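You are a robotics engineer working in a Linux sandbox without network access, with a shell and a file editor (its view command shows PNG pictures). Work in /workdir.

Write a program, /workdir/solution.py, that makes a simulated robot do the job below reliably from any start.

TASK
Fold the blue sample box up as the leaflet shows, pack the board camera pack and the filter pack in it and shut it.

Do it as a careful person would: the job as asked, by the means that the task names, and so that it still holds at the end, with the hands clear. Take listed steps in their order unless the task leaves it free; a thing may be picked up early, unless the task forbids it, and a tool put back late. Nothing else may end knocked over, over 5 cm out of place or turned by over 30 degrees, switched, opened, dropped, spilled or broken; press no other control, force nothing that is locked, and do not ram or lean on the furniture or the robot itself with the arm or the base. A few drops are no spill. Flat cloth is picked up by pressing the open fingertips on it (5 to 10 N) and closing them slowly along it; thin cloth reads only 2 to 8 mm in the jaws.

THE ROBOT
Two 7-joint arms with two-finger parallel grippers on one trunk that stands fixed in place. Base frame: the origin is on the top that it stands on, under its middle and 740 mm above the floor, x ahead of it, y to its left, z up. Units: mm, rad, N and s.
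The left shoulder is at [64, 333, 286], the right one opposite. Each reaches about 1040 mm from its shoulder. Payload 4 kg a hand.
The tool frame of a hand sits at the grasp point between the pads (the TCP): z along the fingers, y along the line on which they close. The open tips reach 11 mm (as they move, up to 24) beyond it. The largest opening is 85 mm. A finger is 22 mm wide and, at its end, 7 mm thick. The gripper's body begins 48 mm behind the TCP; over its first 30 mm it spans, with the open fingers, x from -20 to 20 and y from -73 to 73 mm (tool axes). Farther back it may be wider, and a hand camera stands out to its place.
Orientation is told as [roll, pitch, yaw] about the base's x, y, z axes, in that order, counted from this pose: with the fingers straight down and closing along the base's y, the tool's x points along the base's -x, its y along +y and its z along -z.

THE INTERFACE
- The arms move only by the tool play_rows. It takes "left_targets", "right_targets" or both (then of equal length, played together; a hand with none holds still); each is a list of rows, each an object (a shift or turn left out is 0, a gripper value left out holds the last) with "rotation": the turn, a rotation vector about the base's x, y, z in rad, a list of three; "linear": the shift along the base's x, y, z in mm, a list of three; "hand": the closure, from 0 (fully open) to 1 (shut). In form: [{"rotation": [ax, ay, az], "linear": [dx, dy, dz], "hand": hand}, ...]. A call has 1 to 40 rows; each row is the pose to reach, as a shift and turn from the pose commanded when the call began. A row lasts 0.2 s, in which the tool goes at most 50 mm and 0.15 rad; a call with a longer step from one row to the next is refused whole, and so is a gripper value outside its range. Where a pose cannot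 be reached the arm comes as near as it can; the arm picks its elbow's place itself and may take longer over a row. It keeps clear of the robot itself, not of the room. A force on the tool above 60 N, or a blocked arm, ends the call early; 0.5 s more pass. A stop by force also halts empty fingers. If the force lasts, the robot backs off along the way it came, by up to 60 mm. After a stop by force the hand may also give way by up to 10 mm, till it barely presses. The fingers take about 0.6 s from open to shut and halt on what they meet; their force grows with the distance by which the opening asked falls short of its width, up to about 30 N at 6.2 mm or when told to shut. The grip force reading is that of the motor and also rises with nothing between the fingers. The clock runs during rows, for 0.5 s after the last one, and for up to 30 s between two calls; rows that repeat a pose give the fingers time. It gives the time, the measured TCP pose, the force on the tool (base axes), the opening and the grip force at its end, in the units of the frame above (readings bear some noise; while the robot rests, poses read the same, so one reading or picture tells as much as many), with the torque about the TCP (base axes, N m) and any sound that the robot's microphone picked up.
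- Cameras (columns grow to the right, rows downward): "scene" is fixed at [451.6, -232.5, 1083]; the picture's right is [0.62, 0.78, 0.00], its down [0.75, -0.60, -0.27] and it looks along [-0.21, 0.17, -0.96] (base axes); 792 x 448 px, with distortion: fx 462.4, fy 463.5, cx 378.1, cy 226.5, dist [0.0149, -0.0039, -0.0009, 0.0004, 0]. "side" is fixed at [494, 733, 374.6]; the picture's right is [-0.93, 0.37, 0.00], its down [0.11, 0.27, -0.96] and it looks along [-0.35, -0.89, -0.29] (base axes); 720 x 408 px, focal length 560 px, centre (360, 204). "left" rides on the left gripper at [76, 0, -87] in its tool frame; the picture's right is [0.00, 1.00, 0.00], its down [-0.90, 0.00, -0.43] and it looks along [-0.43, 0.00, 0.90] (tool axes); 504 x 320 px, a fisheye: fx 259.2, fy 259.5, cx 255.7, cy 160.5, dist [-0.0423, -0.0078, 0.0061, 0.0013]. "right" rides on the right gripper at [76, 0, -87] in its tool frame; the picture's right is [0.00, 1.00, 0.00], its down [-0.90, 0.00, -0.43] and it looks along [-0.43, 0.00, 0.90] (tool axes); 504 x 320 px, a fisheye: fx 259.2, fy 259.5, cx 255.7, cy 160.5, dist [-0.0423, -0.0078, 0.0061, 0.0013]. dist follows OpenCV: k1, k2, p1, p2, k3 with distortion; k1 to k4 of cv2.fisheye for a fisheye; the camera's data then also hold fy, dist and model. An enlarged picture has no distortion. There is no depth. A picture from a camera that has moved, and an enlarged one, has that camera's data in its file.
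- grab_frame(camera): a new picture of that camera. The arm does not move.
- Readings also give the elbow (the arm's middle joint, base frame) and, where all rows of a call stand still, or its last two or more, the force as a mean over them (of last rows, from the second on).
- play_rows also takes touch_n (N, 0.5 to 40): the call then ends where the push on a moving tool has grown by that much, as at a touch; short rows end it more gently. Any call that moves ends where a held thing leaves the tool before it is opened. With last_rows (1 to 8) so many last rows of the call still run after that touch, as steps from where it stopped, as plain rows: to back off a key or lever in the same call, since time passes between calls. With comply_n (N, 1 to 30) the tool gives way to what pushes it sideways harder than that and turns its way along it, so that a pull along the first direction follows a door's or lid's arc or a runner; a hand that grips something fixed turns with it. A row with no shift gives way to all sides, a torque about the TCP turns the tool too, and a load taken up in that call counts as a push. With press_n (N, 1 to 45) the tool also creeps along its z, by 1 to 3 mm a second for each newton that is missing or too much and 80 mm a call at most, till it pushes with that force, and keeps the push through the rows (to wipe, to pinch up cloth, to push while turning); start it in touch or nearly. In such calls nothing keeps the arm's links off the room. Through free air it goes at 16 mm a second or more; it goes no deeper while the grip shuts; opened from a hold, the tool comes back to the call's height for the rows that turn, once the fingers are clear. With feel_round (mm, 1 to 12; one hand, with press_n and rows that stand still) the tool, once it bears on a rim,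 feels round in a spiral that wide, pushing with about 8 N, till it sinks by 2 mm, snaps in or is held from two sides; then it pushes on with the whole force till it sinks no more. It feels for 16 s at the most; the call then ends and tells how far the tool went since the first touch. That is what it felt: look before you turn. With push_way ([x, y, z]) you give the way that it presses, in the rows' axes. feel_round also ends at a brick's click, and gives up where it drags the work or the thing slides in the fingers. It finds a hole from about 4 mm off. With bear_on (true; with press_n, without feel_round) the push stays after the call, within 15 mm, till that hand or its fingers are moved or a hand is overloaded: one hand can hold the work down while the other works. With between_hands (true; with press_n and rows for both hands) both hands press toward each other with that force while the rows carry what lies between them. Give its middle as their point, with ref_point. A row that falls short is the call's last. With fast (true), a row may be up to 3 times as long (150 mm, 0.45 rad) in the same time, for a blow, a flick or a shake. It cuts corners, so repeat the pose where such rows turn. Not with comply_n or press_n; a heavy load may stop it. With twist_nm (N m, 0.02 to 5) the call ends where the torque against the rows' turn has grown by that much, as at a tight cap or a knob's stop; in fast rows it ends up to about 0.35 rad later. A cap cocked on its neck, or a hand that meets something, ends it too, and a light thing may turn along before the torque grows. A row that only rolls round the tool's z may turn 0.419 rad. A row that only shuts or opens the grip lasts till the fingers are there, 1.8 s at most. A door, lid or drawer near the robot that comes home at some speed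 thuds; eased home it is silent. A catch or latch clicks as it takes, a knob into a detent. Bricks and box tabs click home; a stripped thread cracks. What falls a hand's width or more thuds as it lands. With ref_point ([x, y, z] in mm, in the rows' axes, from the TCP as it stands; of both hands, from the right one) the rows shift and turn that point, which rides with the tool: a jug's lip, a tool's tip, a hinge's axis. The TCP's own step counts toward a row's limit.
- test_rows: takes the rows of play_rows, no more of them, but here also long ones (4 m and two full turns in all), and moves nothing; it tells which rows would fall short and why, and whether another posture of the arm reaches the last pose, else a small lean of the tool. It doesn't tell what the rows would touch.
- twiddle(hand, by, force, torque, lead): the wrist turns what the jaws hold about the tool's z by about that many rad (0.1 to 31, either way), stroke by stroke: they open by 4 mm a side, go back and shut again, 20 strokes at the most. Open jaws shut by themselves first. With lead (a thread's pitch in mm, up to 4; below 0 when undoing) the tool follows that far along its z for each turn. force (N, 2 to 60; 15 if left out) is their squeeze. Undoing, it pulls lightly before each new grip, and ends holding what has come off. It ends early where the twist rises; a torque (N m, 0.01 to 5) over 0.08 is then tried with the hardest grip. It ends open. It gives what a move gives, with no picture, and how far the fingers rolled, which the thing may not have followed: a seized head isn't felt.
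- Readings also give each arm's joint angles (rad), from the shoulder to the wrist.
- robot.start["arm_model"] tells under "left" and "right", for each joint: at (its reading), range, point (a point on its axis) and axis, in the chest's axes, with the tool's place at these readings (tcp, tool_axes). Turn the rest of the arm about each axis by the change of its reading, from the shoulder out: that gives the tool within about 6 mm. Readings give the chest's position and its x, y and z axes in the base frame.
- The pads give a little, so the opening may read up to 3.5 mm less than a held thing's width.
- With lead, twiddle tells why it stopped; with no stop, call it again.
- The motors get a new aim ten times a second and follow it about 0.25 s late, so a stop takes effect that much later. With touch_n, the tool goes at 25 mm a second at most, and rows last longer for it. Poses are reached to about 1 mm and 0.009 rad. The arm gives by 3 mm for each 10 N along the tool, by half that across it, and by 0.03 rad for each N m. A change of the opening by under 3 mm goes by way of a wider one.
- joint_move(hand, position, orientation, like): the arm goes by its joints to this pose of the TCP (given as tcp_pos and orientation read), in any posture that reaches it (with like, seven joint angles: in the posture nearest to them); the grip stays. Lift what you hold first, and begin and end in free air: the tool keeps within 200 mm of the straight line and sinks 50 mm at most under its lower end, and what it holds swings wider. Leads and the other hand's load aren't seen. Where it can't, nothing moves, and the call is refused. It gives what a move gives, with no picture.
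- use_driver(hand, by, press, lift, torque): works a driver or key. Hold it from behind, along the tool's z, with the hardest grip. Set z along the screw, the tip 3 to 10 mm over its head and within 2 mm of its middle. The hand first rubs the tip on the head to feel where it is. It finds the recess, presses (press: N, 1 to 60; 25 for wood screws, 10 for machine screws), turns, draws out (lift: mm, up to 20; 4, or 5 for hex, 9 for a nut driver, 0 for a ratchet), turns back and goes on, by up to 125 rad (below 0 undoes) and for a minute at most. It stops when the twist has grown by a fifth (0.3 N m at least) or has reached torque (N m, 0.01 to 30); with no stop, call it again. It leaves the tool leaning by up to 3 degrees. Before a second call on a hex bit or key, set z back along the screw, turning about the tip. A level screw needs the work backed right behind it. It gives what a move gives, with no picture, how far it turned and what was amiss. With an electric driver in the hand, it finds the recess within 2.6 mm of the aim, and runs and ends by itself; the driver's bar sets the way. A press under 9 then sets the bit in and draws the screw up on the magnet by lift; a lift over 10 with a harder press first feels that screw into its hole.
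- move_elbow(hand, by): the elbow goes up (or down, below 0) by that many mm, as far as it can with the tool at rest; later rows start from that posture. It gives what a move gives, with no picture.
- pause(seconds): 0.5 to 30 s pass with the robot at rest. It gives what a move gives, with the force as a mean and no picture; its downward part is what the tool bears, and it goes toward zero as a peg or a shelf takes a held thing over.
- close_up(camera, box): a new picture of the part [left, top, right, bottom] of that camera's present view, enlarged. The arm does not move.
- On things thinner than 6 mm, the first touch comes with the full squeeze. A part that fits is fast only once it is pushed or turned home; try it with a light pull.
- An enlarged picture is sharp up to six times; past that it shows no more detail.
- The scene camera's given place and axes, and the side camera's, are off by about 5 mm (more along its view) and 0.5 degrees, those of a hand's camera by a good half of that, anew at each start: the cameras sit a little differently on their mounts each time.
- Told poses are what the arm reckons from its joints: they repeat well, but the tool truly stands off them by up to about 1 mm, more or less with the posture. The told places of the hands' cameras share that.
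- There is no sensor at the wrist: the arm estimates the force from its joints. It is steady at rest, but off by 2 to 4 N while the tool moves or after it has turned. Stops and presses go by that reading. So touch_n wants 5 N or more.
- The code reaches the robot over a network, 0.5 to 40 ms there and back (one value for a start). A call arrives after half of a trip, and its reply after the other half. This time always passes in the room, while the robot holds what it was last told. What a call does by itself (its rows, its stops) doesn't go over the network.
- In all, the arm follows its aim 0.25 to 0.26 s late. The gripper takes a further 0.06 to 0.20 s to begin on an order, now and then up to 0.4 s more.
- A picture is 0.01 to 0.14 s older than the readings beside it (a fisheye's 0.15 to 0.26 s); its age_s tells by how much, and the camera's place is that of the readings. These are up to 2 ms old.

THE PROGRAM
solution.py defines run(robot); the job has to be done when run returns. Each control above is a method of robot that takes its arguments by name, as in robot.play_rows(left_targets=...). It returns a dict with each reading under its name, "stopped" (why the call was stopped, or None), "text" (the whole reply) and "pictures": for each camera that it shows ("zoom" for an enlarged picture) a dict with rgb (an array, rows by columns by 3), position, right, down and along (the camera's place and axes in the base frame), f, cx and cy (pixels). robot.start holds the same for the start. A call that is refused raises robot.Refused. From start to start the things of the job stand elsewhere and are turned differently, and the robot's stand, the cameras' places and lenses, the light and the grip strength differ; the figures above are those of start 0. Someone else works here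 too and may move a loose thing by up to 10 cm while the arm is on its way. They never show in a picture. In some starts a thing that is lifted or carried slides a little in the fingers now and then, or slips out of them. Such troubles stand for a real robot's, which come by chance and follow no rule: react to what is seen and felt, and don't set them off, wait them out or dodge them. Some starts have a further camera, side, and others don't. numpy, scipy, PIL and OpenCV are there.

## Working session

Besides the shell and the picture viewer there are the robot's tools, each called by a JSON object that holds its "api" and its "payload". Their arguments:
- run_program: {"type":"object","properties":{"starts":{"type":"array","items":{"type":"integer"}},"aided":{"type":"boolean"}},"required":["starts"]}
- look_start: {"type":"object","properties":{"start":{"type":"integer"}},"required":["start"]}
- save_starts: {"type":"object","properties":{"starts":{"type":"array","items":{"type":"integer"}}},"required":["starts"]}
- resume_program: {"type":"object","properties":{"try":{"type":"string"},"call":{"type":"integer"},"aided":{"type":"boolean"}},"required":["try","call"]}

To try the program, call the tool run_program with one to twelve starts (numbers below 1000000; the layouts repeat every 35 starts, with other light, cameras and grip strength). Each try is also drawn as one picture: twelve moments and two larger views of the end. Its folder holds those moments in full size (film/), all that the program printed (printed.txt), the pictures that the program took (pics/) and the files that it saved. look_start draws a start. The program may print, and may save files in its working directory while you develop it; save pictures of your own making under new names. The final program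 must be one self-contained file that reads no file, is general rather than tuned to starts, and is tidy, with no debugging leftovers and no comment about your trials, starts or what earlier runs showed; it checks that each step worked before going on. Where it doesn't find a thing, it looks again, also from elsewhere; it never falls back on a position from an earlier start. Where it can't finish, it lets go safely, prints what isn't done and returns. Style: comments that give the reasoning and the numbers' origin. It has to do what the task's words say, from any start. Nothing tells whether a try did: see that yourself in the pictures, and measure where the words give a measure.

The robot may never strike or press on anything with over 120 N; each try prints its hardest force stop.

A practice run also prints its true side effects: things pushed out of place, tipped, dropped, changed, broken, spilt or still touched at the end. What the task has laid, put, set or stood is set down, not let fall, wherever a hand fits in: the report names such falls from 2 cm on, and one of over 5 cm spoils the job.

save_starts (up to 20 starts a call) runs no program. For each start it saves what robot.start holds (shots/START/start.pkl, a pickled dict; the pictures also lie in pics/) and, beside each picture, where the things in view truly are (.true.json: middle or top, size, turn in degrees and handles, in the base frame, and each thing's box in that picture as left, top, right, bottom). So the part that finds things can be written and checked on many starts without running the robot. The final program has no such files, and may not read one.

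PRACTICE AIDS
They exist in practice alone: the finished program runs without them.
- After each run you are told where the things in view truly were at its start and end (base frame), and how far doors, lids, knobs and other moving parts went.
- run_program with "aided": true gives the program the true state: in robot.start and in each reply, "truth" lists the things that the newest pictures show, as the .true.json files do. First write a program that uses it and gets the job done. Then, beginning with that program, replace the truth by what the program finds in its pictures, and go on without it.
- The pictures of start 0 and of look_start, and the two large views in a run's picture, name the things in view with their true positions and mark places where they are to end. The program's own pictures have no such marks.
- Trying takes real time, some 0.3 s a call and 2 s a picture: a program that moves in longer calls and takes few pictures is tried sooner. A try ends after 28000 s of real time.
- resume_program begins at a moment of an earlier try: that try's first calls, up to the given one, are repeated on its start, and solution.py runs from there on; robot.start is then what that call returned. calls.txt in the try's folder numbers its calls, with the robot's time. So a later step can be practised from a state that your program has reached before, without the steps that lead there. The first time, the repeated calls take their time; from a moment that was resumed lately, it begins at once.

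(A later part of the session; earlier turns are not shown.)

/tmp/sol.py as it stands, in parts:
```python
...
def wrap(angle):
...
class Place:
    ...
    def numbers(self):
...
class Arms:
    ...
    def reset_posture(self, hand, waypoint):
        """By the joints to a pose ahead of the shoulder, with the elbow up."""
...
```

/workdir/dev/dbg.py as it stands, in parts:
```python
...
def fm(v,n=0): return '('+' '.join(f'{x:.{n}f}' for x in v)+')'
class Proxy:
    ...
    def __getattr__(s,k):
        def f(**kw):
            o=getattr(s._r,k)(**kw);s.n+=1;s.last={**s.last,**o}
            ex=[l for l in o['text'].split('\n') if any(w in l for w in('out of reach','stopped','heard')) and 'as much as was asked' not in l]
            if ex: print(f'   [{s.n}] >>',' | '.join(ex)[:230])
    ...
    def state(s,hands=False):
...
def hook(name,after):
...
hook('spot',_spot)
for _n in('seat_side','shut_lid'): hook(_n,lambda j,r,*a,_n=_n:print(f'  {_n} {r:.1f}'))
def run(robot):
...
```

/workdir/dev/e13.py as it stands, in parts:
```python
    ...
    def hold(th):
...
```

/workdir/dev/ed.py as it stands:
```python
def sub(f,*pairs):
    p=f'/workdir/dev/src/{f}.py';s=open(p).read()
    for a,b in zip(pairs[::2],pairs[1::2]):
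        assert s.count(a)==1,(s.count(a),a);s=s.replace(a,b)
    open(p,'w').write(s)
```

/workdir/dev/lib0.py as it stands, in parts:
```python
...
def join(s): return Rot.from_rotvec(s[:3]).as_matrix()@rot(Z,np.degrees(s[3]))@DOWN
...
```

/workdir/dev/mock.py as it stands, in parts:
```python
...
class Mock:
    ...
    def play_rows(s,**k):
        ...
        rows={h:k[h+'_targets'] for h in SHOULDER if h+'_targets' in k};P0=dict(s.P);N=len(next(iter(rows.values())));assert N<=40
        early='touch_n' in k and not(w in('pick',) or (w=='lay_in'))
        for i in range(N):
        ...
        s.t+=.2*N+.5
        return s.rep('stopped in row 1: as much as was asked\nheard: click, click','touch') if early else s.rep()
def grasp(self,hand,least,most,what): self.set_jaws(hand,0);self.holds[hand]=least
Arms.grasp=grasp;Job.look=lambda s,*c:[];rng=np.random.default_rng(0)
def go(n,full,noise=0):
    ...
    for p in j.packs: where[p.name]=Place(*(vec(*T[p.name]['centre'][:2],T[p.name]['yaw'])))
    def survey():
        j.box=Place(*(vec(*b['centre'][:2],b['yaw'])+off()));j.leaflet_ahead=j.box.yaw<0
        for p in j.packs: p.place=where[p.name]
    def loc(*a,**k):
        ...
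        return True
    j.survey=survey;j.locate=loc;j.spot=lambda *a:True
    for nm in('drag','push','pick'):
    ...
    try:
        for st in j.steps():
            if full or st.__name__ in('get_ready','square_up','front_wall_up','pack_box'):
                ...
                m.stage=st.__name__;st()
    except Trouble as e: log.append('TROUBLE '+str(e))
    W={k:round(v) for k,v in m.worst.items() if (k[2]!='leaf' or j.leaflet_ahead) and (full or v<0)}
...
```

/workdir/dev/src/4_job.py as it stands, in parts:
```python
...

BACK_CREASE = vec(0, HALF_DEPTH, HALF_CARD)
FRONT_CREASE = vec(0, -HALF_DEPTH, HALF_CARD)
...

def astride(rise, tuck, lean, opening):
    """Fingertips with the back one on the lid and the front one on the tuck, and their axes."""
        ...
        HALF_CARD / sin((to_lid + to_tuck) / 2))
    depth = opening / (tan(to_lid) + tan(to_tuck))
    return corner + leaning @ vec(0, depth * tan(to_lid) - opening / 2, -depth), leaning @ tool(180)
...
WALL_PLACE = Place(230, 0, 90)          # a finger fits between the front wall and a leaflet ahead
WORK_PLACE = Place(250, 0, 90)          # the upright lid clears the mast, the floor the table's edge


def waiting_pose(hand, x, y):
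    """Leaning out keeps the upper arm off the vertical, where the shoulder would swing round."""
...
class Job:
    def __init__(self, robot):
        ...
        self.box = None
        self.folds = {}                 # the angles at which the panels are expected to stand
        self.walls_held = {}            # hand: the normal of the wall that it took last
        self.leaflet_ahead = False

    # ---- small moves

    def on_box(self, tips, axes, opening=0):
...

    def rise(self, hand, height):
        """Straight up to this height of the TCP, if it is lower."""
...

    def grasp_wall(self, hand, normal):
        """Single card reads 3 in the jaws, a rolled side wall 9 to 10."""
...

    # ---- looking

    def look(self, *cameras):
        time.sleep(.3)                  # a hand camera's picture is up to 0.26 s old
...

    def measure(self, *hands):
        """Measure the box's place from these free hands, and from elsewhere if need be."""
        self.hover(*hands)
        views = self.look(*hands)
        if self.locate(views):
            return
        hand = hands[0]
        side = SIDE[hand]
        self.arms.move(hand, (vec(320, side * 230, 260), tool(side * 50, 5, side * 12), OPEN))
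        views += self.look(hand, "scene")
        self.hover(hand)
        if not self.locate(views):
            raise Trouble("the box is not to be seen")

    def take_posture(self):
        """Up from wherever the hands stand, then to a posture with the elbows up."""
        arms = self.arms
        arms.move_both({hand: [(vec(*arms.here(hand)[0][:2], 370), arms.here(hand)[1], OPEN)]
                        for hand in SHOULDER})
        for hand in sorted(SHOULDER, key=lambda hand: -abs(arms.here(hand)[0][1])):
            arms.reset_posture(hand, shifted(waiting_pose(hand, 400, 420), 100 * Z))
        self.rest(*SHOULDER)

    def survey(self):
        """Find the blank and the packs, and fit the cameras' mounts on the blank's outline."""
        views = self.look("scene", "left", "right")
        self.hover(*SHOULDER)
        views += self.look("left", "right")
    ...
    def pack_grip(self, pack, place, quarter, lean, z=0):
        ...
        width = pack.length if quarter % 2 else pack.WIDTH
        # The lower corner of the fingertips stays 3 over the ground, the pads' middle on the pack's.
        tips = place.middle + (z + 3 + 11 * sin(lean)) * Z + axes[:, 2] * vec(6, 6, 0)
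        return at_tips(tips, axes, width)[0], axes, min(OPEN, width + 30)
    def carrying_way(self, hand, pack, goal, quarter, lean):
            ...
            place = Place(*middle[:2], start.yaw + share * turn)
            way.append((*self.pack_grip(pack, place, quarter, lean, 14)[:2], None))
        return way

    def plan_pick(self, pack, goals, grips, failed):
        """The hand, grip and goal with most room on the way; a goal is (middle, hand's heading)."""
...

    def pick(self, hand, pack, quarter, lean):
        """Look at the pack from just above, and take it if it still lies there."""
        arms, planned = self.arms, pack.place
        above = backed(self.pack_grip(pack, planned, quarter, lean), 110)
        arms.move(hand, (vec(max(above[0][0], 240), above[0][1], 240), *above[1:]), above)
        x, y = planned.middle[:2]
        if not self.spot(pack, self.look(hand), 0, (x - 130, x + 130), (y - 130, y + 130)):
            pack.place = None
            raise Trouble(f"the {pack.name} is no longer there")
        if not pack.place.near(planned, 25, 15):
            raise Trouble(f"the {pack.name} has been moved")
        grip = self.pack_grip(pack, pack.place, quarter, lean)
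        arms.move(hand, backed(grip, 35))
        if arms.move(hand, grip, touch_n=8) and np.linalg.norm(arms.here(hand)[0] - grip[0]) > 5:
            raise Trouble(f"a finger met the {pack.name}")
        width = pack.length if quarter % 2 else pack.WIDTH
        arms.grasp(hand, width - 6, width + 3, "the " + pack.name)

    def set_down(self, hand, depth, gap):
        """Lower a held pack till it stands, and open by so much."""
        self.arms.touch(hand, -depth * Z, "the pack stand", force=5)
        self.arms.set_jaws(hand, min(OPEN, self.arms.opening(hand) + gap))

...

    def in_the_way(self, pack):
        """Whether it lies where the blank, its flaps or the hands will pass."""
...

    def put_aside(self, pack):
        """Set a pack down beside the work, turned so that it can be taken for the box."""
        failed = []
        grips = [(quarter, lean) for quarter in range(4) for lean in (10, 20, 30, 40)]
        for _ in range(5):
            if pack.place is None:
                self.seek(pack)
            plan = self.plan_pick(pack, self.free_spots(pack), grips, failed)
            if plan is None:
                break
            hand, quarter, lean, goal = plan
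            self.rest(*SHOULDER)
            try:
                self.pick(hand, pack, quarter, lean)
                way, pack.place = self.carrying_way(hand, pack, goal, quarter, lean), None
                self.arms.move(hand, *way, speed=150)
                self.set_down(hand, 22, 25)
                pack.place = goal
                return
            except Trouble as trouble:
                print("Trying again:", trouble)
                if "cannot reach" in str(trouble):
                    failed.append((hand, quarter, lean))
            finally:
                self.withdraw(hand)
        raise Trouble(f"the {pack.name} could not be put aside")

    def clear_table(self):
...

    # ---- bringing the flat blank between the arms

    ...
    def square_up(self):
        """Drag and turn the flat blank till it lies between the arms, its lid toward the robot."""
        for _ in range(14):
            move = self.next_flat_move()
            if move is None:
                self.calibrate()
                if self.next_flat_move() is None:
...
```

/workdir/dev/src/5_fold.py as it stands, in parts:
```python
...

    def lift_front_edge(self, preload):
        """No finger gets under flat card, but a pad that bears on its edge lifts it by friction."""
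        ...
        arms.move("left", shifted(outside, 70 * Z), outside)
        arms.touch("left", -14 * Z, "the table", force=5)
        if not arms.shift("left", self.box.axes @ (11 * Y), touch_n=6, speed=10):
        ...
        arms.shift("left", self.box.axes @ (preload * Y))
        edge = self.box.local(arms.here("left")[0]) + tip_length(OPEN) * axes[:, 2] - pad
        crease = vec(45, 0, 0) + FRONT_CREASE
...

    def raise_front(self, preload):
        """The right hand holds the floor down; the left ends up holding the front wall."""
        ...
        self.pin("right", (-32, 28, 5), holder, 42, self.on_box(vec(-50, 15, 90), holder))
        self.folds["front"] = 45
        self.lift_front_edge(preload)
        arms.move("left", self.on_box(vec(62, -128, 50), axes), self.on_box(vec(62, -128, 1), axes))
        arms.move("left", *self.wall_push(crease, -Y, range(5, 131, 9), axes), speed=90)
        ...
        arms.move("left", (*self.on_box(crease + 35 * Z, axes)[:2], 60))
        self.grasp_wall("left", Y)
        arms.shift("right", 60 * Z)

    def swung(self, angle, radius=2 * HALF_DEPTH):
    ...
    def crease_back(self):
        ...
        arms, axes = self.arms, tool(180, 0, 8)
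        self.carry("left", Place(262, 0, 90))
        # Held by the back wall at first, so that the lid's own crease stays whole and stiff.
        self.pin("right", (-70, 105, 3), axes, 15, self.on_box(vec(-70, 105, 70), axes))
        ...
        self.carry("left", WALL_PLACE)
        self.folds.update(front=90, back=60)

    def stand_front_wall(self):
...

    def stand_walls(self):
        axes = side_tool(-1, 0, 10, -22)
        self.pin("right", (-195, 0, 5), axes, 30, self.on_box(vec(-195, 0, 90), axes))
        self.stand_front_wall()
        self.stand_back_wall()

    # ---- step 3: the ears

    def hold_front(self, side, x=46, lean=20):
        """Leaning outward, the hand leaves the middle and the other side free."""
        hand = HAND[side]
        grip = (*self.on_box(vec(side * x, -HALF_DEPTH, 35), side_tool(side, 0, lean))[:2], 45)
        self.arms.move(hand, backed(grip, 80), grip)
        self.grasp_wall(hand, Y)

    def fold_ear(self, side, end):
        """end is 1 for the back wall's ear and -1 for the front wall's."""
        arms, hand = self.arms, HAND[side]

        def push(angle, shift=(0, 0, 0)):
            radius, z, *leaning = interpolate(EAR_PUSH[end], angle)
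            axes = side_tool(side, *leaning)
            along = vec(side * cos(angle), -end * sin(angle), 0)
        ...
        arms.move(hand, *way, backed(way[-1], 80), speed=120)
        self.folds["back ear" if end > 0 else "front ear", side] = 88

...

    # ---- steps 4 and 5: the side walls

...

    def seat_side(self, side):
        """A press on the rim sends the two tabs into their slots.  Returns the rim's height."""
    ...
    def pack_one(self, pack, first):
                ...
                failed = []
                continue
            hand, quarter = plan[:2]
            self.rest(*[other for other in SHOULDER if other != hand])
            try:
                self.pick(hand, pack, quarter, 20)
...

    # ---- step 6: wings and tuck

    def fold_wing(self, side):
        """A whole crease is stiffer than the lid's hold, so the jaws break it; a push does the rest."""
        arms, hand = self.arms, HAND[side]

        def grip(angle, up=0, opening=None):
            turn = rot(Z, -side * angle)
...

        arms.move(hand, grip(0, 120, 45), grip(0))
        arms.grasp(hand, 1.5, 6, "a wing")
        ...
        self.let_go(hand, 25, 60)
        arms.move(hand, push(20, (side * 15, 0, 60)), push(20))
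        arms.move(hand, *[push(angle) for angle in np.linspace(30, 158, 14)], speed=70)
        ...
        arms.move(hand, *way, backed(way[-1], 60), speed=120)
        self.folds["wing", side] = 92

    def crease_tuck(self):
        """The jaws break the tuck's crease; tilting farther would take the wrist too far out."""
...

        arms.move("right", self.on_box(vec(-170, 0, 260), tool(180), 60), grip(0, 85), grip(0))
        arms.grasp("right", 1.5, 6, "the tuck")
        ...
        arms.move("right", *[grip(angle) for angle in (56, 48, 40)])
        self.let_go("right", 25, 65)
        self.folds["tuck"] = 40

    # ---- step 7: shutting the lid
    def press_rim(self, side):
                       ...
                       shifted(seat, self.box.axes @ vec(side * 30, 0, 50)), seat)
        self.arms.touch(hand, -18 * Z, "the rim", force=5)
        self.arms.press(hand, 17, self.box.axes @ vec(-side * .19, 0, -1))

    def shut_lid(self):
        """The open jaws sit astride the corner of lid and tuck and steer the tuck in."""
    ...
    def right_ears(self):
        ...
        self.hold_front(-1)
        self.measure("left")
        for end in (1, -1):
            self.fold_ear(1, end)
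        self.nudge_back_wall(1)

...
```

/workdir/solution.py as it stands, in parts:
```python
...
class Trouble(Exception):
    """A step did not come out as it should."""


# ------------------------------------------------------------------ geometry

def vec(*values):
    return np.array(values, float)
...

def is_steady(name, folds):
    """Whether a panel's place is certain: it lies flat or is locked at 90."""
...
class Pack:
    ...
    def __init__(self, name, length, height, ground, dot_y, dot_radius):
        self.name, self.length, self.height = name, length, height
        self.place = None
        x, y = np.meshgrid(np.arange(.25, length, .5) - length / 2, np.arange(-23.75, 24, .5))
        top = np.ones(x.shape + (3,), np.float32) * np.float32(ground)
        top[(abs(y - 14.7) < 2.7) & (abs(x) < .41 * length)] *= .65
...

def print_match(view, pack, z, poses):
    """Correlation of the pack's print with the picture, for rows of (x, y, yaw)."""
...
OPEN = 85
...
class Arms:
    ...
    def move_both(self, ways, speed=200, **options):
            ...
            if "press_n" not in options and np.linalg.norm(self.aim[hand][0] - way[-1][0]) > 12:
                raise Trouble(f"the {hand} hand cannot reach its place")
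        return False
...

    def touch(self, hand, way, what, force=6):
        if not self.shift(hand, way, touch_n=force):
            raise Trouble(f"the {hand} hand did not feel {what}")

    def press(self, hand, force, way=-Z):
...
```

```bash
cd /workdir/dev; cp -r src src_040; cat > /tmp/e.py <<'EOF'
from ed import sub
sub('1_geo','''def is_steady(name, folds):''','''def hangs_on(name, other):
    return name is not None and (name == other or hangs_on(PANELS[name].parent, other))


def cut_edge(name):
    """The points of a panel's outline that lie on no crease."""
    points = PANELS[name].points
    others = np.vstack([panel.points for other, panel in PANELS.items() if other != name])
    return points[np.linalg.norm(points[:, None] - others, axis=2).min(1) > 2.5]


def is_steady(name, folds):''',
'''        self.place = None
''','''        self.place = None
        self.out_of_reach = []          # grips that the arms could not take where it lies
''')
sub('2_see','''def print_match(''','''def fold_angle(view, place, folds, name):
    """The angle at which the cut edges of a panel, and of those that hang on it, show best.

    A cut edge shows its brown flutes, so it stands out against blue card as well.
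    """
    contrast = cv2.morphologyEx(view.card, cv2.MORPH_GRADIENT, np.ones((3, 3)))
    contrast = cv2.GaussianBlur(contrast, (0, 0), 1)
    edges = {each: cut_edge(each) for each in PANELS if hangs_on(each, name)}

    def score(angle):
        frames = {each: panel_frame(each, {**folds, name: angle}) for each in edges}
        points = np.vstack([edges[each] @ turn.T + shift for each, (turn, shift) in frames.items()])
        return np.nansum(sample(contrast, view.project(place.world(points))))

    return max(range(-20, 121, 4), key=score)


def print_match(''')
sub('3_arms','''    def touch(self, hand, way, what, force=6):
        if not self.shift(hand, way, touch_n=force):
            raise Trouble(f"the {hand} hand did not feel {what}")
''','''    def touch(self, hand, way, what):
        """The force of a moving arm reads up to 4 off, so 6 is the lightest sure touch."""
        if not self.shift(hand, way, touch_n=6):
            raise Trouble(f"the {hand} hand did not feel {what}")

    def reach_in(self, hand, grip, what):
        """The last way to a grip, by feel: the thing may have been moved since it was seen."""
        if self.move(hand, grip, touch_n=10) and np.linalg.norm(self.here(hand)[0] - grip[0]) > 5:
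            raise Trouble(f"a finger of the {hand} hand ran into {what}")
''')

s=open('src/4_job.py').read()
def cut(s,a,b,new):
    i=s.index(a);j=s.index(b,i);return s[:i]+new+s[j:]
s=cut(s,"    def rise(self, hand, height):","    def grasp_wall(",'''    def let_go(self, hand, opening=None, distance=90):
        """Open and draw back along the fingers, if the hand is down at the work."""
        arms = self.arms
        if arms.here(hand)[0][2] > 230:
            return
        if hand not in arms.pressing:
            arms.set_jaws(hand, opening or min(OPEN, arms.opening(hand) + 25))
        else:
            arms.ease(hand)
        arms.move(hand, backed(arms.here(hand), distance))

    def withdraw(self, hand):
        """Set down or let go of whatever the hand has, and go up and away."""
        arms = self.arms
        if arms.holds.pop(hand, 0) > 40:                # a pack
            arms.shift(hand, (25 - arms.here(hand)[0][2]) * Z, touch_n=10)
        self.let_go(hand)
        position, axes, _ = arms.here(hand)
        if position[2] < 230:           # the upright lid ends 221 over the table
            arms.move(hand, (vec(*position[:2], 250), axes, None))
        self.rest(hand)

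    def back_off(self):
        for hand in sorted(SHOULDER, key=lambda hand: hand in self.arms.holds):
            try:
                self.withdraw(hand)
            except (Trouble, self.robot.Refused) as trouble:
                print("While backing off,", trouble)

''')
s=s.replace('''        self.leaflet_ahead = False

    # ---- small''','''        self.leaflet_ahead = False
        self.retries = 0                # of the step in hand

    # ---- small''')
s=cut(s,"    # ---- looking","    def look(",'''    def hold(self, side, place, grasp):
        """Have this side's hand hold the box at a place.  Returns the other hand's view of it."""
        arms, hand, other = self.arms, HAND[side], HAND[-side]
        if hand not in arms.holds:
            if not arms.holds and not arms.pressing:
                self.measure(*SHOULDER)
            self.hover(hand)
            grasp()
        self.let_go(other)
        self.carry(hand, place)
        return self.measure(other)[0]

    # ---- looking

''')
s=cut(s,"    def measure(self, *hands):","    def take_posture(",'''    def measure(self, *hands):
        """Measure the box's place from these free hands, and from elsewhere if need be."""
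        expected = self.box
        self.hover(*hands)
        views = self.look(*hands)
        if not self.locate(views):
            hand, side = hands[0], SIDE[hands[0]]
            self.arms.move(hand, (vec(320, side * 230, 260), tool(side * 50, 5, side * 12), OPEN))
            views += self.look(hand, "scene")
            self.hover(hand)
            if not self.locate(views):
                raise Trouble("the box is not to be seen")
        if (self.arms.holds or self.arms.pressing) and not self.box.near(expected, 10, 4):
            raise Trouble("the box has shifted under the hand that holds it")
        return views

    def fold_seen(self, view, name):
        return fold_angle(view, self.box, self.folds, name)

    def check_folds(self, hand, least, what, *names):
        """A picture tells a fold to about 8 degrees."""
        view = self.measure(hand)[0]
        if any(self.fold_seen(view, name) < least for name in names):
            raise Trouble(f"{what} sprang back too far")

''')
s=s.replace('''(z + 3 + 11 * sin(lean))''','''(z + 5 + 11 * sin(lean))''').replace("stays 3 over the ground","stays 5 over the ground")
s=cut(s,"    def plan_pick(","                    continue",'''    def plan_pick(self, pack, goals, grips):
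        """The hand, grip and goal with most room on the way, or None."""
        plans = []
        for hand in SHOULDER:
            for quarter, lean in grips:
                if (hand, quarter, lean) in pack.out_of_reach:
''')
s=cut(s,"    def pick(self","    def in_the_way(",'''    def pick(self, hand, pack, quarter, lean):
        """Look at the pack from just above, and take it if it still lies there."""
        arms, planned, what = self.arms, pack.place, "the " + pack.name
        above = backed(self.pack_grip(pack, planned, quarter, lean), 110)
        self.rest(HAND[-SIDE[hand]])
        try:
            arms.move(hand, (vec(max(above[0][0], 240), above[0][1], 240), *above[1:]), above)
            x, y = planned.middle[:2]
            seen = self.spot(pack, self.look(hand), 0, (x - 130, x + 130), (y - 130, y + 130))
            if not seen or not pack.place.near(planned, 25, 15):
                raise Trouble(f"{what} has been moved")
            grip = self.pack_grip(pack, pack.place, quarter, lean)
            arms.move(hand, backed(grip, 35))
            arms.reach_in(hand, grip, what)
        except OutOfReach:
            pack.out_of_reach.append((hand, quarter, lean))
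            raise
        width = pack.length if quarter % 2 else pack.WIDTH
        arms.grasp(hand, width - 6, width + 3, what)
        pack.out_of_reach = []

''')
s=cut(s,"    def put_aside(","    # ---- bringing the flat",'''    def put_aside(self, pack):
        """Set a pack down beside the work, turned so that it can be taken for the box."""
        arms = self.arms
        grips = [(quarter, lean) for quarter in range(4) for lean in (10, 20, 30, 40)]
        plan = self.plan_pick(pack, self.free_spots(pack), grips)
        if plan is None:
            raise Trouble(f"no hand reaches the {pack.name}")
        hand, quarter, lean, goal = plan
        self.rest(hand)
        self.pick(hand, pack, quarter, lean)
        arms.move(hand, *self.carrying_way(hand, pack, goal, quarter, lean), speed=150)
        arms.shift(hand, -(LOW + 1) * Z, touch_n=10)
        arms.set_jaws(hand, min(OPEN, arms.opening(hand) + 25))
        self.withdraw(hand)
        self.seek(pack)

    def clear_table(self):
        for pack in self.packs:
            if self.retries:
                self.seek(pack)
            for _ in range(3):
                if self.in_the_way(pack):
                    self.put_aside(pack)
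            if self.in_the_way(pack):
                raise Trouble(f"the {pack.name} still lies in the way")

''')
s=s.replace("self.pack_grip(pack, place, quarter, lean, 14)","self.pack_grip(pack, place, quarter, lean, LOW)")
s=s.replace('''def waiting_pose(''','''LOW = 14                                # packs are carried this high, so that a slip does no harm


def waiting_pose(''').replace("the table's edge\n\n\nLOW","the table's edge\nLOW")
s=s.replace('''"the table", force=5)''','''"the table")''')
s=s.replace('''        for _ in range(14):
            move = self.next_flat_move()
''','''        for _ in range(14):
            self.measure(*SHOULDER)
            move = self.next_flat_move()
''').replace('''                continue
            move[0](*move[1])
            self.measure(*SHOULDER)
''','''                continue
            move[0](*move[1])
''')
s=s.replace('''    def survey(self):
        """Find the blank and the packs, and fit the cameras' mounts on the blank's outline."""
''','''    def survey(self):
        """Find the blank and the packs, and fit the cameras' mounts on the blank's outline."""
        self.take_posture()
''')
open('src/4_job.py','w').write(s)
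sub('1_geo','''    """A step did not come out as it should."""
''','''    """A step did not come out as it should."""


class OutOfReach(Trouble):
    """An arm fell short of a pose."""
''')
sub('3_arms','raise Trouble(f"the {hand} hand cannot reach its place")','raise OutOfReach(f"the {hand} hand cannot reach its place")')

s=open('src/5_fold.py').read()
s=cut(s,"    def lift_front_edge(","        edge = self.box.local(",'''    def lift_front_edge(self):
        """No finger gets under flat card, but a pad that bears on its edge lifts it by friction."""
        # Tilted by 3.5, the inner finger clears the card while the outer one is on the table.
        arms, axes = self.arms, rot(X, 3.5) @ tool(0)
        pad = rot(X, 3.5) @ vec(0, OPEN / 2, 0)     # from the outer pad to the jaws' middle
        outside = self.on_box(vec(45, -122, 8) + pad, axes, OPEN)
        arms.move("left", shifted(outside, 70 * Z), outside)
        arms.touch("left", -14 * Z, "the table")
        if not arms.shift("left", self.box.axes @ (12 * Y), touch_n=6, speed=10):
            return                      # the edge stands off the table already
        # The edge is 7 away.  The pad gives 0.55 for each N and needs 10 N or more to hold it.
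        early = max(0, 6 - self.box.local(arms.here("left")[0])[1] + self.box.local(outside[0])[1])
        arms.shift("left", self.box.axes @ ((early + 6 + 2 * self.retries) * Y))
''')
s=s.replace("def raise_front(self, preload):","def raise_front(self):").replace('''        self.folds["front"] = 45
        self.lift_front_edge(preload)
''','''        self.measure("left")
        self.folds["front"] = 10
        self.lift_front_edge()
''').replace('''        self.grasp_wall("left", Y)
        arms.shift("right", 60 * Z)
''','''        self.grasp_wall("left", Y)
        self.folds["front"] = 89
''')
s=s.replace('''        self.carry("left", Place(262, 0, 90))
''','''        self.hold(1, Place(262, 0, 90), self.raise_front)
        self.folds["back"] = 10
''').replace('''        self.folds.update(front=90, back=60)
''','''        self.folds["back"] = 60
        self.check_folds("right", 35, "the back wall", "back")
''')
s=cut(s,"    def stand_walls(","    def fold_ear(",'''    def stand_walls(self):
        """The right hand holds its side flap down while the left folds both walls to 150."""
        axes = side_tool(-1, 0, 10, -22)
        self.hold(1, WALL_PLACE, self.raise_front)
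        self.pin("right", (-195, 0, 5), axes, 30, self.on_box(vec(-195, 0, 90), axes))
        self.stand_front_wall()
        self.stand_back_wall()
        # The side flaps have bent the ears back a little.
        self.folds.update({(ear, side): -10 for ear in EARS.values() for side in HAND})
        self.check_folds("left", 72, "the front or back wall", "front", "back")

    # ---- step 3: the ears

    def grasp_front(self, side):
        """Leaning outward, the hand leaves the middle and the other side free."""
        hand = HAND[side]
        grip = (*self.on_box(vec(side * 46, -HALF_DEPTH, 35), side_tool(side, 0, 20))[:2], 45)
        self.arms.move(hand, backed(grip, 80), backed(grip, 42))
        self.arms.reach_in(hand, grip, "the front wall")
        self.grasp_wall(hand, Y)

''')
s=s.replace('''self.folds["back ear" if end > 0 else "front ear", side] = 88''','''self.folds[EARS[end], side] = 88''')
s=s.replace('''    # ---- steps 4 and 5''','''    def fold_ears(self, side):
        view = self.hold(-side, WORK_PLACE, lambda: self.grasp_front(-side))
        for end, ear in EARS.items():
            if not self.retries or self.fold_seen(view, (ear, side)) < 68:
                self.fold_ear(side, end)
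        self.nudge_back_wall(side)
        self.check_folds(HAND[side], 68, "an ear", *[(ear, side) for ear in EARS.values()])

    # ---- steps 4 and 5''')
s=cut(s,"    def seat_side(","    # ---- step 6",'''    def seat_side(self, side, depth):
        """A press on the rim, with 3 N for each mm of depth, sends the two tabs into their slots."""
        arms, hand, axes = self.arms, HAND[side], side_tool(side, -90, 0, -14)

        def over_rim(height, opening=0):
            """The leaning fingertips' lower corner is 11 from their middle."""
            return *self.on_box(vec(side * 83, 0, RIM + height + 11 * sin(14)), axes)[:2], opening

        arms.move(hand, over_rim(14, None), over_rim(14, None))
        arms.move(hand, over_rim(8))
        arms.move(hand, over_rim(-depth), over_rim(-depth), speed=15)
        arms.move(hand, over_rim(25))

    def grasp_side(self, side, y=-8, lean=14):
        hand = HAND[side]
        grip = (*self.on_box(vec(side * 84.75, y, 33), side_tool(side, -90, 0, -lean))[:2], 30)
        self.arms.move(hand, backed(grip, 60), backed(grip, 42))
        self.arms.reach_in(hand, grip, "a side wall")
        self.grasp_wall(hand, X)

    def fold_side(self, side):
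        """The other hand holds the front wall or, once that is made, its own side wall."""
        hand, clicks_due = HAND[side], 2 if side > 0 else 4
        self.hold(-side, WORK_PLACE, lambda: self.grasp_front(-1) if side > 0 else self.grasp_side(1))
        self.rest(hand)
        self.crease_side(HAND[-side], side)
        self.roll_side(side)
        self.folds.update({(name, side): 90 for name in ("outer", "rim", "inner")}, front=90)
        for depth in (5, 8, 11):
            self.seat_side(side, depth)
            if self.arms.clicks >= clicks_due:
                break
        else:
            raise Trouble("the tabs of a side wall did not click home")
        self.grasp_side(side)

    # ---- packing
    # The jaws close along the box, and their links, 61 to either side, must stay inside its
    # rims at 80.  So the first pack is laid in at 12 and pushed on to 43, where the lid's wing
    # still passes it; that leaves a finger's room beside the second at -16.

    def is_packed(self, pack, views):
        x, y = self.box.middle[:2]
        return (self.spot(pack, views, 2 * HALF_CARD, (x - 70, x + 70), (y - 90, y + 90))
                and all(abs(self.box.local(pack.place.middle)[:2]) < (62, 32)))

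    def lay_in(self, hand, pack, quarter, x):
        """Carry the held pack low to the box, over its side wall and down onto its floor."""
        arms = self.arms
        yaw = self.box.yaw - 90 - 90 * quarter
        beside = Place(*self.beside_box(pack), yaw)
        goal = Place(*self.box.world(vec(x, 5, 0))[:2], yaw)
        way = self.carrying_way(hand, pack, beside, quarter, 20)
        way += [(*self.pack_grip(pack, place, quarter, 20, z)[:2], None)
                for place, z in ((beside, RIM + 12), (goal, RIM + 12))]
        arms.move(hand, *way, speed=150)
        down = (*self.pack_grip(pack, goal, quarter, 20, HALF_CARD)[:2], None)
        # A pack that has slid in the fingers stands sooner; higher up it has met a wall.
        if arms.move(hand, down, touch_n=10) and arms.here(hand)[0][2] - down[0][2] > 22:
            arms.move(hand, *way[:-4:-1])
            raise Trouble(f"the {pack.name} met the box")
        arms.set_jaws(hand, arms.opening(hand) + 6)
        arms.move(hand, backed(arms.here(hand), 110))

    def beside_box(self, pack):
        return self.box.world(vec(np.sign(self.box.local(pack.place.middle)[0]) * 190, 5, 0))[:2]

    def pack_in(self, pack, x):
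        for hand in list(self.arms.holds):
            self.let_go(hand)
        views = self.measure(*SHOULDER)
        if self.is_packed(pack, views):
            return
        self.seek(pack, views)
        for _ in range(3):
            plan = self.plan_pick(pack, [self.beside_box(pack)], [(0, 20), (2, 20)])
            if plan:
                break
            self.put_aside(pack)
        else:
            raise Trouble(f"no hand can bring the {pack.name} to the box")
        hand, quarter = plan[:2]
        self.pick(hand, pack, quarter, 20)
        self.lay_in(hand, pack, quarter, x)
        if not self.is_packed(pack, self.measure(*SHOULDER)):
            raise Trouble(f"the {pack.name} is not in the box")

    def make_room(self):
        """Push the first pack toward the left hand's side wall with the shut fingers."""
        arms, pack, axes = self.arms, self.packs[0], tool(-90, 0, -20)

        def finger(x, z):
            return self.on_box(vec(x, np.clip(y, -10, 10) - 4, z), axes)

        if self.retries and not self.is_packed(pack, self.measure(*SHOULDER)):
            self.pack_in(pack, 12)
        x, y = self.box.local(pack.place.middle)[:2]
        turn = pack.place.yaw - self.box.yaw
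        half = (pack.length * abs(cos(turn)) + pack.WIDTH * abs(sin(turn))) / 2
        start, end = max(x - half - 14, -32), 67 - 2 * half - 7
        self.rest("right")
        arms.move("left", backed(finger(start, 11), 110), backed(finger(start, 11), 25))
        arms.reach_in("left", finger(start, 11), "the " + pack.name)
        arms.move("left", finger(end, 11), finger(end, 11), finger(end - 5, 11), speed=40)
        arms.move("left", backed(arms.here("left"), 110))
        packed = self.is_packed(pack, self.measure(*SHOULDER))
        if not packed or self.box.local(pack.place.middle)[0] + half < 62:
            raise Trouble(f"the {pack.name} did not slide aside")

''')
s=cut(s,"    def fold_wing(","        def grip(angle, up=0",'''    def fold_wing(self, side):
        """A whole crease is stiffer than the lid's hold, so the jaws break it; a push does the rest."""
        arms, hand = self.arms, HAND[side]

''')
s=cut(s,"        arms.move(hand, grip(0, 120, 45), grip(0))","        arms.move(hand, push(20, (side",'''        view = self.hold(-side, Place(265, -side * 40, 90), lambda: self.grasp_side(-side, -25, 18))
        if not self.retries or self.fold_seen(view, ("wing", side)) < 20:
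            arms.move(hand, grip(0, 120, 45), grip(0))
            arms.grasp(hand, 1.5, 6, "a wing")
            arms.move(hand, *[grip(angle) for angle in (*range(10, 101, 10), 100, 100, 100, 100)])
            arms.move(hand, *[grip(angle) for angle in range(90, 49, -10)])
            self.let_go(hand, distance=60)
''')
s=s.replace('''        self.folds["wing", side] = 92
''','''        self.folds["wing", side] = 92
        self.check_folds(hand, 78, "a wing", ("wing", side))
''')
s=s.replace('''        arms.move("right", self.on_box(vec(-170, 0, 260), tool(180), 60)''','''        self.hold(1, Place(250, 40, 90), lambda: self.grasp_side(1, -25, 18))
        arms.move("right", self.on_box(vec(-170, 0, 260), tool(180), 60)''').replace('''        self.let_go("right", 25, 65)
        self.folds["tuck"] = 40
''','''        self.let_go("right", distance=65)
        self.folds["tuck"] = 36
        self.carry("left", Place(265, 40, 90))
''')
s=s.replace('"the rim", force=5)','"the rim")')
s=s[:s.index("    def shut_lid(")]+'''    def steer_tuck(self):
        """The open jaws sit astride the corner of lid and tuck and steer the tuck in."""
        arms, x, upright, jaws = self.arms, -35 * X, tool(180), 39

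        def on_tuck(tuck):
            """Short of square it is the outer edge of the finger's end, 7 thick, that bears."""
            edge = 7 * (tuck < 90)
            pad = tuck_crease(89) + rot(X, tuck) @ vec(0, HALF_CARD, 41 + edge) + edge * Y
            return self.on_box(pad + x + jaws / 2 * Y, upright, jaws)

        def on_corner(rise, tuck, lean, opening=jaws, depth=None):
            tips, axes = astride(rise, tuck, lean, opening, depth)
            return self.on_box(tips + x, axes, opening)

        if "lid" not in self.folds:
            # The front finger folds the tuck down while the lid is still upright and stiff.  It
            # must not slide toward the tuck's end, or its friction would pull the lid along.
            start = shifted(on_tuck(35), self.box.axes @ (42 * Y))
            arms.move("right", shifted(on_tuck(35), 55 * Z), shifted(start, 40 * Z), start)
            arms.move("right", *[on_tuck(tuck) for tuck in np.linspace(35, 118, 10)], speed=50)
            arms.wait(3)
            self.folds.update(lid=45, tuck=60)
            states = np.linspace((86, 118, 0), (42, 118, 16), 10)
        else:
            # The lid has sprung half open again: the back finger takes it, then the jaws narrow.
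            way = [on_corner(rise, 55, lean, OPEN, depth)
                   for rise, lean, depth in np.linspace((80, 0, 20), (44, -10, 9), 5)]
            arms.move("right", shifted(way[0], 75 * Z), way[0])
            arms.move("right", *way[1:], *[on_corner(44, 55, -10, opening, 9)
                                           for opening in np.linspace(80, jaws, 9)], speed=50)
            states = np.linspace((44, 62, -9), (42, 118, 16), 8)
        # Folded by 118, the tuck's end passes inside the front wall.
        states = np.vstack([states, np.linspace((38, 118, 20), (23, 112, 30), 4)])
        arms.move("right", *[on_corner(*state) for state in states], speed=40)

    def press_lid(self):
        """The back finger takes the lid home.  Returns the height at which it came to rest."""
        arms = self.arms

        def on_lid(rise, lean=0):
            tips = tuck_crease(rise, 90) + rot(X, -rise) @ vec(-35, 28, HALF_CARD)
            return self.on_box(tips + rot(X, lean) @ (-22 * Y), rot(X, lean) @ tool(180), 44)

        arms.move("right", on_lid(22, 15), on_lid(20), speed=40)
        arms.move("right", *[on_lid(rise) for rise in (14, 8, 3, -3)], touch_n=14)
        arms.wait(5)
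        height = arms.pose("right")[0][2] - tip_length(44)
        arms.shift("right", 60 * Z)
        return height

    def shut_lid(self):
        if "left" in self.arms.holds:
            self.let_go("left", distance=60)
        else:
            self.measure(*SHOULDER)
        self.press_rim(1)
        self.measure("right")
        self.steer_tuck()
        if self.press_lid() > RIM + 2:
            raise Trouble("the lid met something on its way down")
        self.let_go("left")
        self.folds.update({"back": 90, "lid": 90, "tuck": 90, ("wing", 1): 90, ("wing", -1): 90})
        self.measure(*SHOULDER)
        self.rest(*SHOULDER)

    # ---- the whole job

    def raise_flat_front(self):
        self.square_up()
        self.raise_front()

    def steps(self):
        """What is to be done, in the leaflet's order: (words, method, arguments)."""
        camera_pack, filter_pack = self.packs
        return [("finding the blank and the packs", self.survey, ()),
                ("making room for the folding", self.clear_table, ()),
                ("raising the front wall", self.raise_flat_front, ()),
                ("creasing the back wall", self.crease_back, ()),
                ("standing both walls up", self.stand_walls, ()),
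                ("folding in the first two ears", self.fold_ears, (-1,)),
                ("folding in the other two ears", self.fold_ears, (1,)),
                ("rolling in the first side wall", self.fold_side, (1,)),
                ("rolling in the other side wall", self.fold_side, (-1,)),
                ("packing the board camera pack", self.pack_in, (camera_pack, 12)),
                ("sliding it aside", self.make_room, ()),
                ("packing the filter pack", self.pack_in, (filter_pack, -16)),
                ("folding the lid's first wing", self.fold_wing, (1,)),
                ("folding its other wing", self.fold_wing, (-1,)),
                ("creasing its tuck", self.crease_tuck, ()),
                ("shutting the lid", self.shut_lid, ())]

    def see_through(self, method, arguments):
        """Every step can begin anew from free hands and a fresh look.  Returns whether it worked."""
        for self.retries in range(5):
            try:
                method(*arguments)
                return True
            except (Trouble, self.robot.Refused) as trouble:
                print("Setback:", trouble)
                self.back_off()
        return False


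def run(robot):
    job = Job(robot)
    steps = job.steps()
    for number, (_, method, arguments) in enumerate(steps):
        if not job.see_through(method, arguments):
            print("Not done:", "; ".join(words for words, _, _ in steps[number:]))
            return
    print("The box is folded, packed and shut.")
'''
open('src/5_fold.py','w').write(s)
sub('4_job','''def astride(rise, tuck, lean, opening):''','''def astride(rise, tuck, lean, opening, depth=None):''',
'''    depth = opening / (tan(to_lid) + tan(to_tuck))''','''    depth = depth or opening / (tan(to_lid) + tan(to_tuck))''',
'''BACK_CREASE = vec(''','''EARS = {1: "back ear", -1: "front ear"}
BACK_CREASE = vec(''')
EOF
PYTHONPATH=. python3 /tmp/e.py; grep -n "def astride" -A14 ../runs/031*/solution.py; grep -n "force=\|let_go\|self.rise" src/*.py
```

```text
128:def astride(eps,T,lean,w,B=91,depth=None):
129-    """tip middle and tool axes with the back fingertip on the lid, the front one on the tuck"""
130-    K=lidpt(eps,T,0,0,B)[2];Rl=rot(X,lean);aA=np.radians(90-eps+lean*-1);aB=np.radians(180-T)-aA
131-    apex=K+1.5/np.sin((aA+aB)/2)*(rot(X,-np.degrees(aB-aA)/2)@Rl@Z)
132-    d=depth or w/(np.tan(aA)+np.tan(aB))
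133-    return apex+Rl@A(0,d*np.tan(aA)-w/2,-d),Rl@tool(180)
134-HAND={1:'left',-1:'right'}
135-def swing_pose(b,th):
136-    F=A(62,54,1.5)+rot(X,-th)@A(0,-108,0);R=rot(X,-min(th,20))
137-    return b.W(F+R@A(0,0,35),R@DOWN)
138-def over_back(b):
139-    W=b.W;R=tool(180,0,8)
140-    P=lambda a,x,L,m,R=R:W(behind(A(x,54,1.5),Y,a,L,m,R),R,1)
141-    s=behind(A(-97,54,1.5),Y,33,154,20,R)+A(0,12,0)
142-    b.mv('right',W(s+A(-40,-10,110),R,1),W(s+A(-8,0,60),R),W(s,R));b.look('scene');b.say('behind',['right'])
src/4_job.py:117:    def let_go(self, hand, opening=None, distance=90):
src/4_job.py:133:        self.let_go(hand)
src/4_job.py:176:        self.let_go(other)
src/5_fold.py:98:        self.let_go("left", OPEN, 50)
src/5_fold.py:297:            self.let_go(hand)
src/5_fold.py:364:            self.let_go(hand, distance=60)
src/5_fold.py:388:        self.let_go("right", distance=65)
src/5_fold.py:455:            self.let_go("left", distance=60)
src/5_fold.py:463:        self.let_go("left")
```

```bash
cd /workdir/dev; cat > /tmp/e.py <<'EOF'
from ed import sub
sub('5_fold','''        hand, clicks_due = HAND[side], 2 if side > 0 else 4
''','''        hand, clicks = HAND[side], self.clicks_before.setdefault(side, self.arms.clicks)
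''','''            if self.arms.clicks >= clicks_due:
                break
        else:
            raise Trouble("the tabs of a side wall did not click home")
''','''            if self.arms.clicks >= clicks + 2:
                break
        # Two clicks at once may sound as one, so after a second go one will do.
        if self.arms.clicks < clicks + (1 if self.retries else 2):
            raise Trouble("the tabs of a side wall did not click home")
''','np.clip(y, -10, 10) - 4','np.clip(y, -10, 10)','self.folds["front"] = 89','self.folds["front"] = 88')
sub('4_job','''        self.folds = {}                 # the angles at which the panels are expected to stand
''','''        self.folds = {}                 # the panels' expected angles; only 0 and 90 are certain
        self.clicks_before = {}         # side: the clicks heard before that wall was begun
''')
s=open('dbg.py').read()
i=s.index("for _n in('seat_side'")
s=s[:i]+'''hook('press_lid',lambda j,r:print(f'  press_lid {r:.1f}',j.robot.state()))
hook('steer_tuck',lambda j,r:print(f'  steered',j.robot.state()))
hook('fold_seen',lambda j,r,v,name:print(f'  seen {name} {r}'))
hook('is_packed',lambda j,r,k,v:print(f'  packed {r}',fm(j.box.local(k.place.middle)[:2],1),round(wrap(k.place.yaw-j.box.yaw))) if r else 0)
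_bo=Job.back_off
def _back(j):
    import sys
    print(f'  [{j.robot.n}] at',[x.name+':'+str(x.lineno) for x in traceback.extract_tb(sys.exc_info()[2])][1:],j.robot.state(True));_bo(j)
Job.back_off=_back
def run(robot):
    p=Proxy(robot);job=Job(p);steps=job.steps();names=[s[1].__name__+''.join(str(a) for a in s[2] if isinstance(a,int)) for s in steps];i0=0;t0=time.time()
    if RESUME:
        d=glob.glob(f'/workdir/runs/{RESUME[0]}*')[0];i0=names.index(RESUME[1])
        S=pickle.load(open(glob.glob(d+f'/**/st_{RESUME[1]}.pkl',recursive=True)[0],'rb'))
        p.n=S['n'];job.box=S['box'] is not None and Place(*S['box']);job.folds=S['folds'];job.mounts=S['mounts'];job.leaflet_ahead=S['la']
        for k,q in zip(job.packs,S['packs']): k.place=None if q is None else Place(*q)
        job.arms.aim,job.arms.holds,job.arms.pressing=S['aim'],S['holds'],S['pressing'];job.__dict__.update(S.get('more',{}))
    for nm,st in list(zip(names,steps))[i0:]:
        pickle.dump(dict(n=p.n,box=job.box.numbers() if job.box else None,folds=job.folds,mounts=job.mounts,la=job.leaflet_ahead,packs=[k.place.numbers() if k.place else None for k in job.packs],aim=job.arms.aim,holds=job.arms.holds,pressing=job.arms.pressing,more=dict(walls_held=job.walls_held)),open(f'st_{nm}.pkl','wb'))
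        if nm==STOP: break
        print(f'[{p.n}] == {nm} real{time.time()-t0:.0f} {p.state()}')
        try:
            if not job.see_through(*st[1:]): print('GAVE UP');break
        except Exception as e:
            print('FAILED',repr(e),[x.name+':'+str(x.lineno) for x in traceback.extract_tb(e.__traceback__)]);break
    job.look('scene');print(f'[{p.n}] END real{time.time()-t0:.0f}',p.state(True));print(' '*3000)
'''
s=s.replace("and 'as much as was asked' not in l]","and 'as much as was asked' not in l and k!='move_elbow']")
open('dbg.py','w').write(s)
s=open('mock.py').read()
s=s.replace("Job.look=lambda s,*c:[]","Job.look=lambda s,*c:[None];Job.fold_seen=lambda *a:90")
s=s.replace("early='touch_n' in k and not(w in('pick',) or (w=='lay_in'))","early='touch_n' in k and w not in('reach_in','lay_in','put_aside','press_lid')")
s=s.replace("""return s.rep('stopped in row 1: as much as was asked\\nheard: click, click','touch') if early else s.rep()""","""return s.rep('stopped in row 1: as much as was asked','touch') if early else s.rep('heard: click')""")
s=s.replace("    def survey():\n","    def survey():\n        j.take_posture();j.hover(*SHOULDER)\n")
s=s.replace("j.spot=lambda *a:True","""j.spot=lambda *a:True;inbox=set();j.is_packed=lambda p,v:p.name in inbox
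    def cw(hand,pack,goal,q,l,old=j.carrying_way):
        if traceback.extract_stack()[-2].name=='put_aside': where[pack.name]=goal
        return old(hand,pack,goal,q,l)
    j.carrying_way=cw
    def seek(p,v=()):
        if not v: j.rest(*SHOULDER)
        p.place=where[p.name]
    j.seek=seek
    def li(hand,pack,q,x,old=j.lay_in): old(hand,pack,q,x);inbox.add(pack.name);pack.place=Place(*j.box.world(vec(x,5,0))[:2],0)
    j.lay_in=li
    def ip(p,v):
        if m.stage=='make_room': p.place=Place(*j.box.world(vec(43,5,0))[:2],0)
        return p.name in inbox
    j.is_packed=ip""")
i=s.index("        for st in j.steps():");k=s.index("    except Trouble as e")
s=s[:i]+'''        for _,st,args in j.steps():
            if full or st.__name__ in('survey','clear_table','raise_flat_front','pack_in','make_room'):
                if st.__name__=='pack_in' and args[1]>0 and not full: j.box=WORK_PLACE;j.arms.holds={};j.arms.pressing=set();[j.arms.reset_posture(h,waiting_pose(h,320,150)) for h in SHOULDER]
                m.stage=st.__name__;st(*args)
'''+s[k:]
open('mock.py','w').write(s)
EOF
PYTHONPATH=. python3 /tmp/e.py; time python3 mock.py "[32,31]" full
```

```text
32 n276 t564 pick(r,b,q2,40,[ 208. -333.]) pick(l,f,q2,20,[ 81. 159.]) drag[210.   0. 104.] pick(r,b,q2,20,[ 245. -372.]) pick(l,f,q2,20,[245. 372.]) JMr@survey JMl@survey e e e e e e raise_front/l/HH=3 hold/r/HH=6 crease_back/r/spin=6 crease_back/r/q7=6 crease_back/l/spin=-4 stand_front_wall/l/spin=6 stand_back_wall/l/spin=4 stand_back_wall/l/q7=3 stand_back_wall/l/mast=5 nudge_back_wall/r/q2=6 nudge_back_wall/l/q2=6 fold_wing/l/q2=4 fold_wing/r/q2=5 crease_tuck/r/q2=3 crease_tuck/r/q7=7 press_rim/l/wd=2 steer_tuck/r/q7=8 shut_lid/l/wd=3
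31 n313 t654 pick(l,f,q0,20,[  -3. -113.]) drag[ 23.  43. -72.] push[114.  64. -22.] push[82. 71. -2.] push[ 97. 145.  38.] drag[109.  17.  38.] push[80. 77. 73.] drag[175.   0.  73.] pick(l,b,q2,20,[157. 450.]) pick(l,f,q0,20,[245. 372.]) JMl@survey JMr@survey e e e e e e put_aside/l/leaf=7 withdraw/l/leaf=7 raise_front/r/spin=4 raise_front/r/wd=5 raise_front/l/leaf=5 raise_front/l/HH=3 hold/r/wd=6 hold/r/spin=4 hold/r/HH=6 crease_back/r/spin=6 crease_back/r/q7=8 crease_back/l/spin=-4 stand_front_wall/l/spin=6 stand_front_wall/l/leaf=6 stand_back_wall/l/spin=4 stand_back_wall/l/q7=3 stand_back_wall/l/mast=5 fold_ear/r/leaf=-9 nudge_back_wall/r/q2=6 fold_ear/l/leaf=-9 nudge_back_wall/l/q2=6 pick/l/q2=6 reach_in/l/leaf=-11 pick/l/leaf=8 reach_in/r/leaf=2 grasp_side/r/leaf=2 carry/r/leaf=-11 fold_wing/l/q2=4 grasp_side/l/leaf=-11 hold/r/leaf=-11 carry/l/leaf=-11 fold_wing/r/q2=5 crease_tuck/r/q2=3 crease_tuck/r/q7=7 shut_lid/l/leaf=-11 press_rim/l/wd=2 steer_tuck/r/q7=7 shut_lid/l/wd=3
real	0m10.968s
user	0m10.844s
sys	0m0.140s
```

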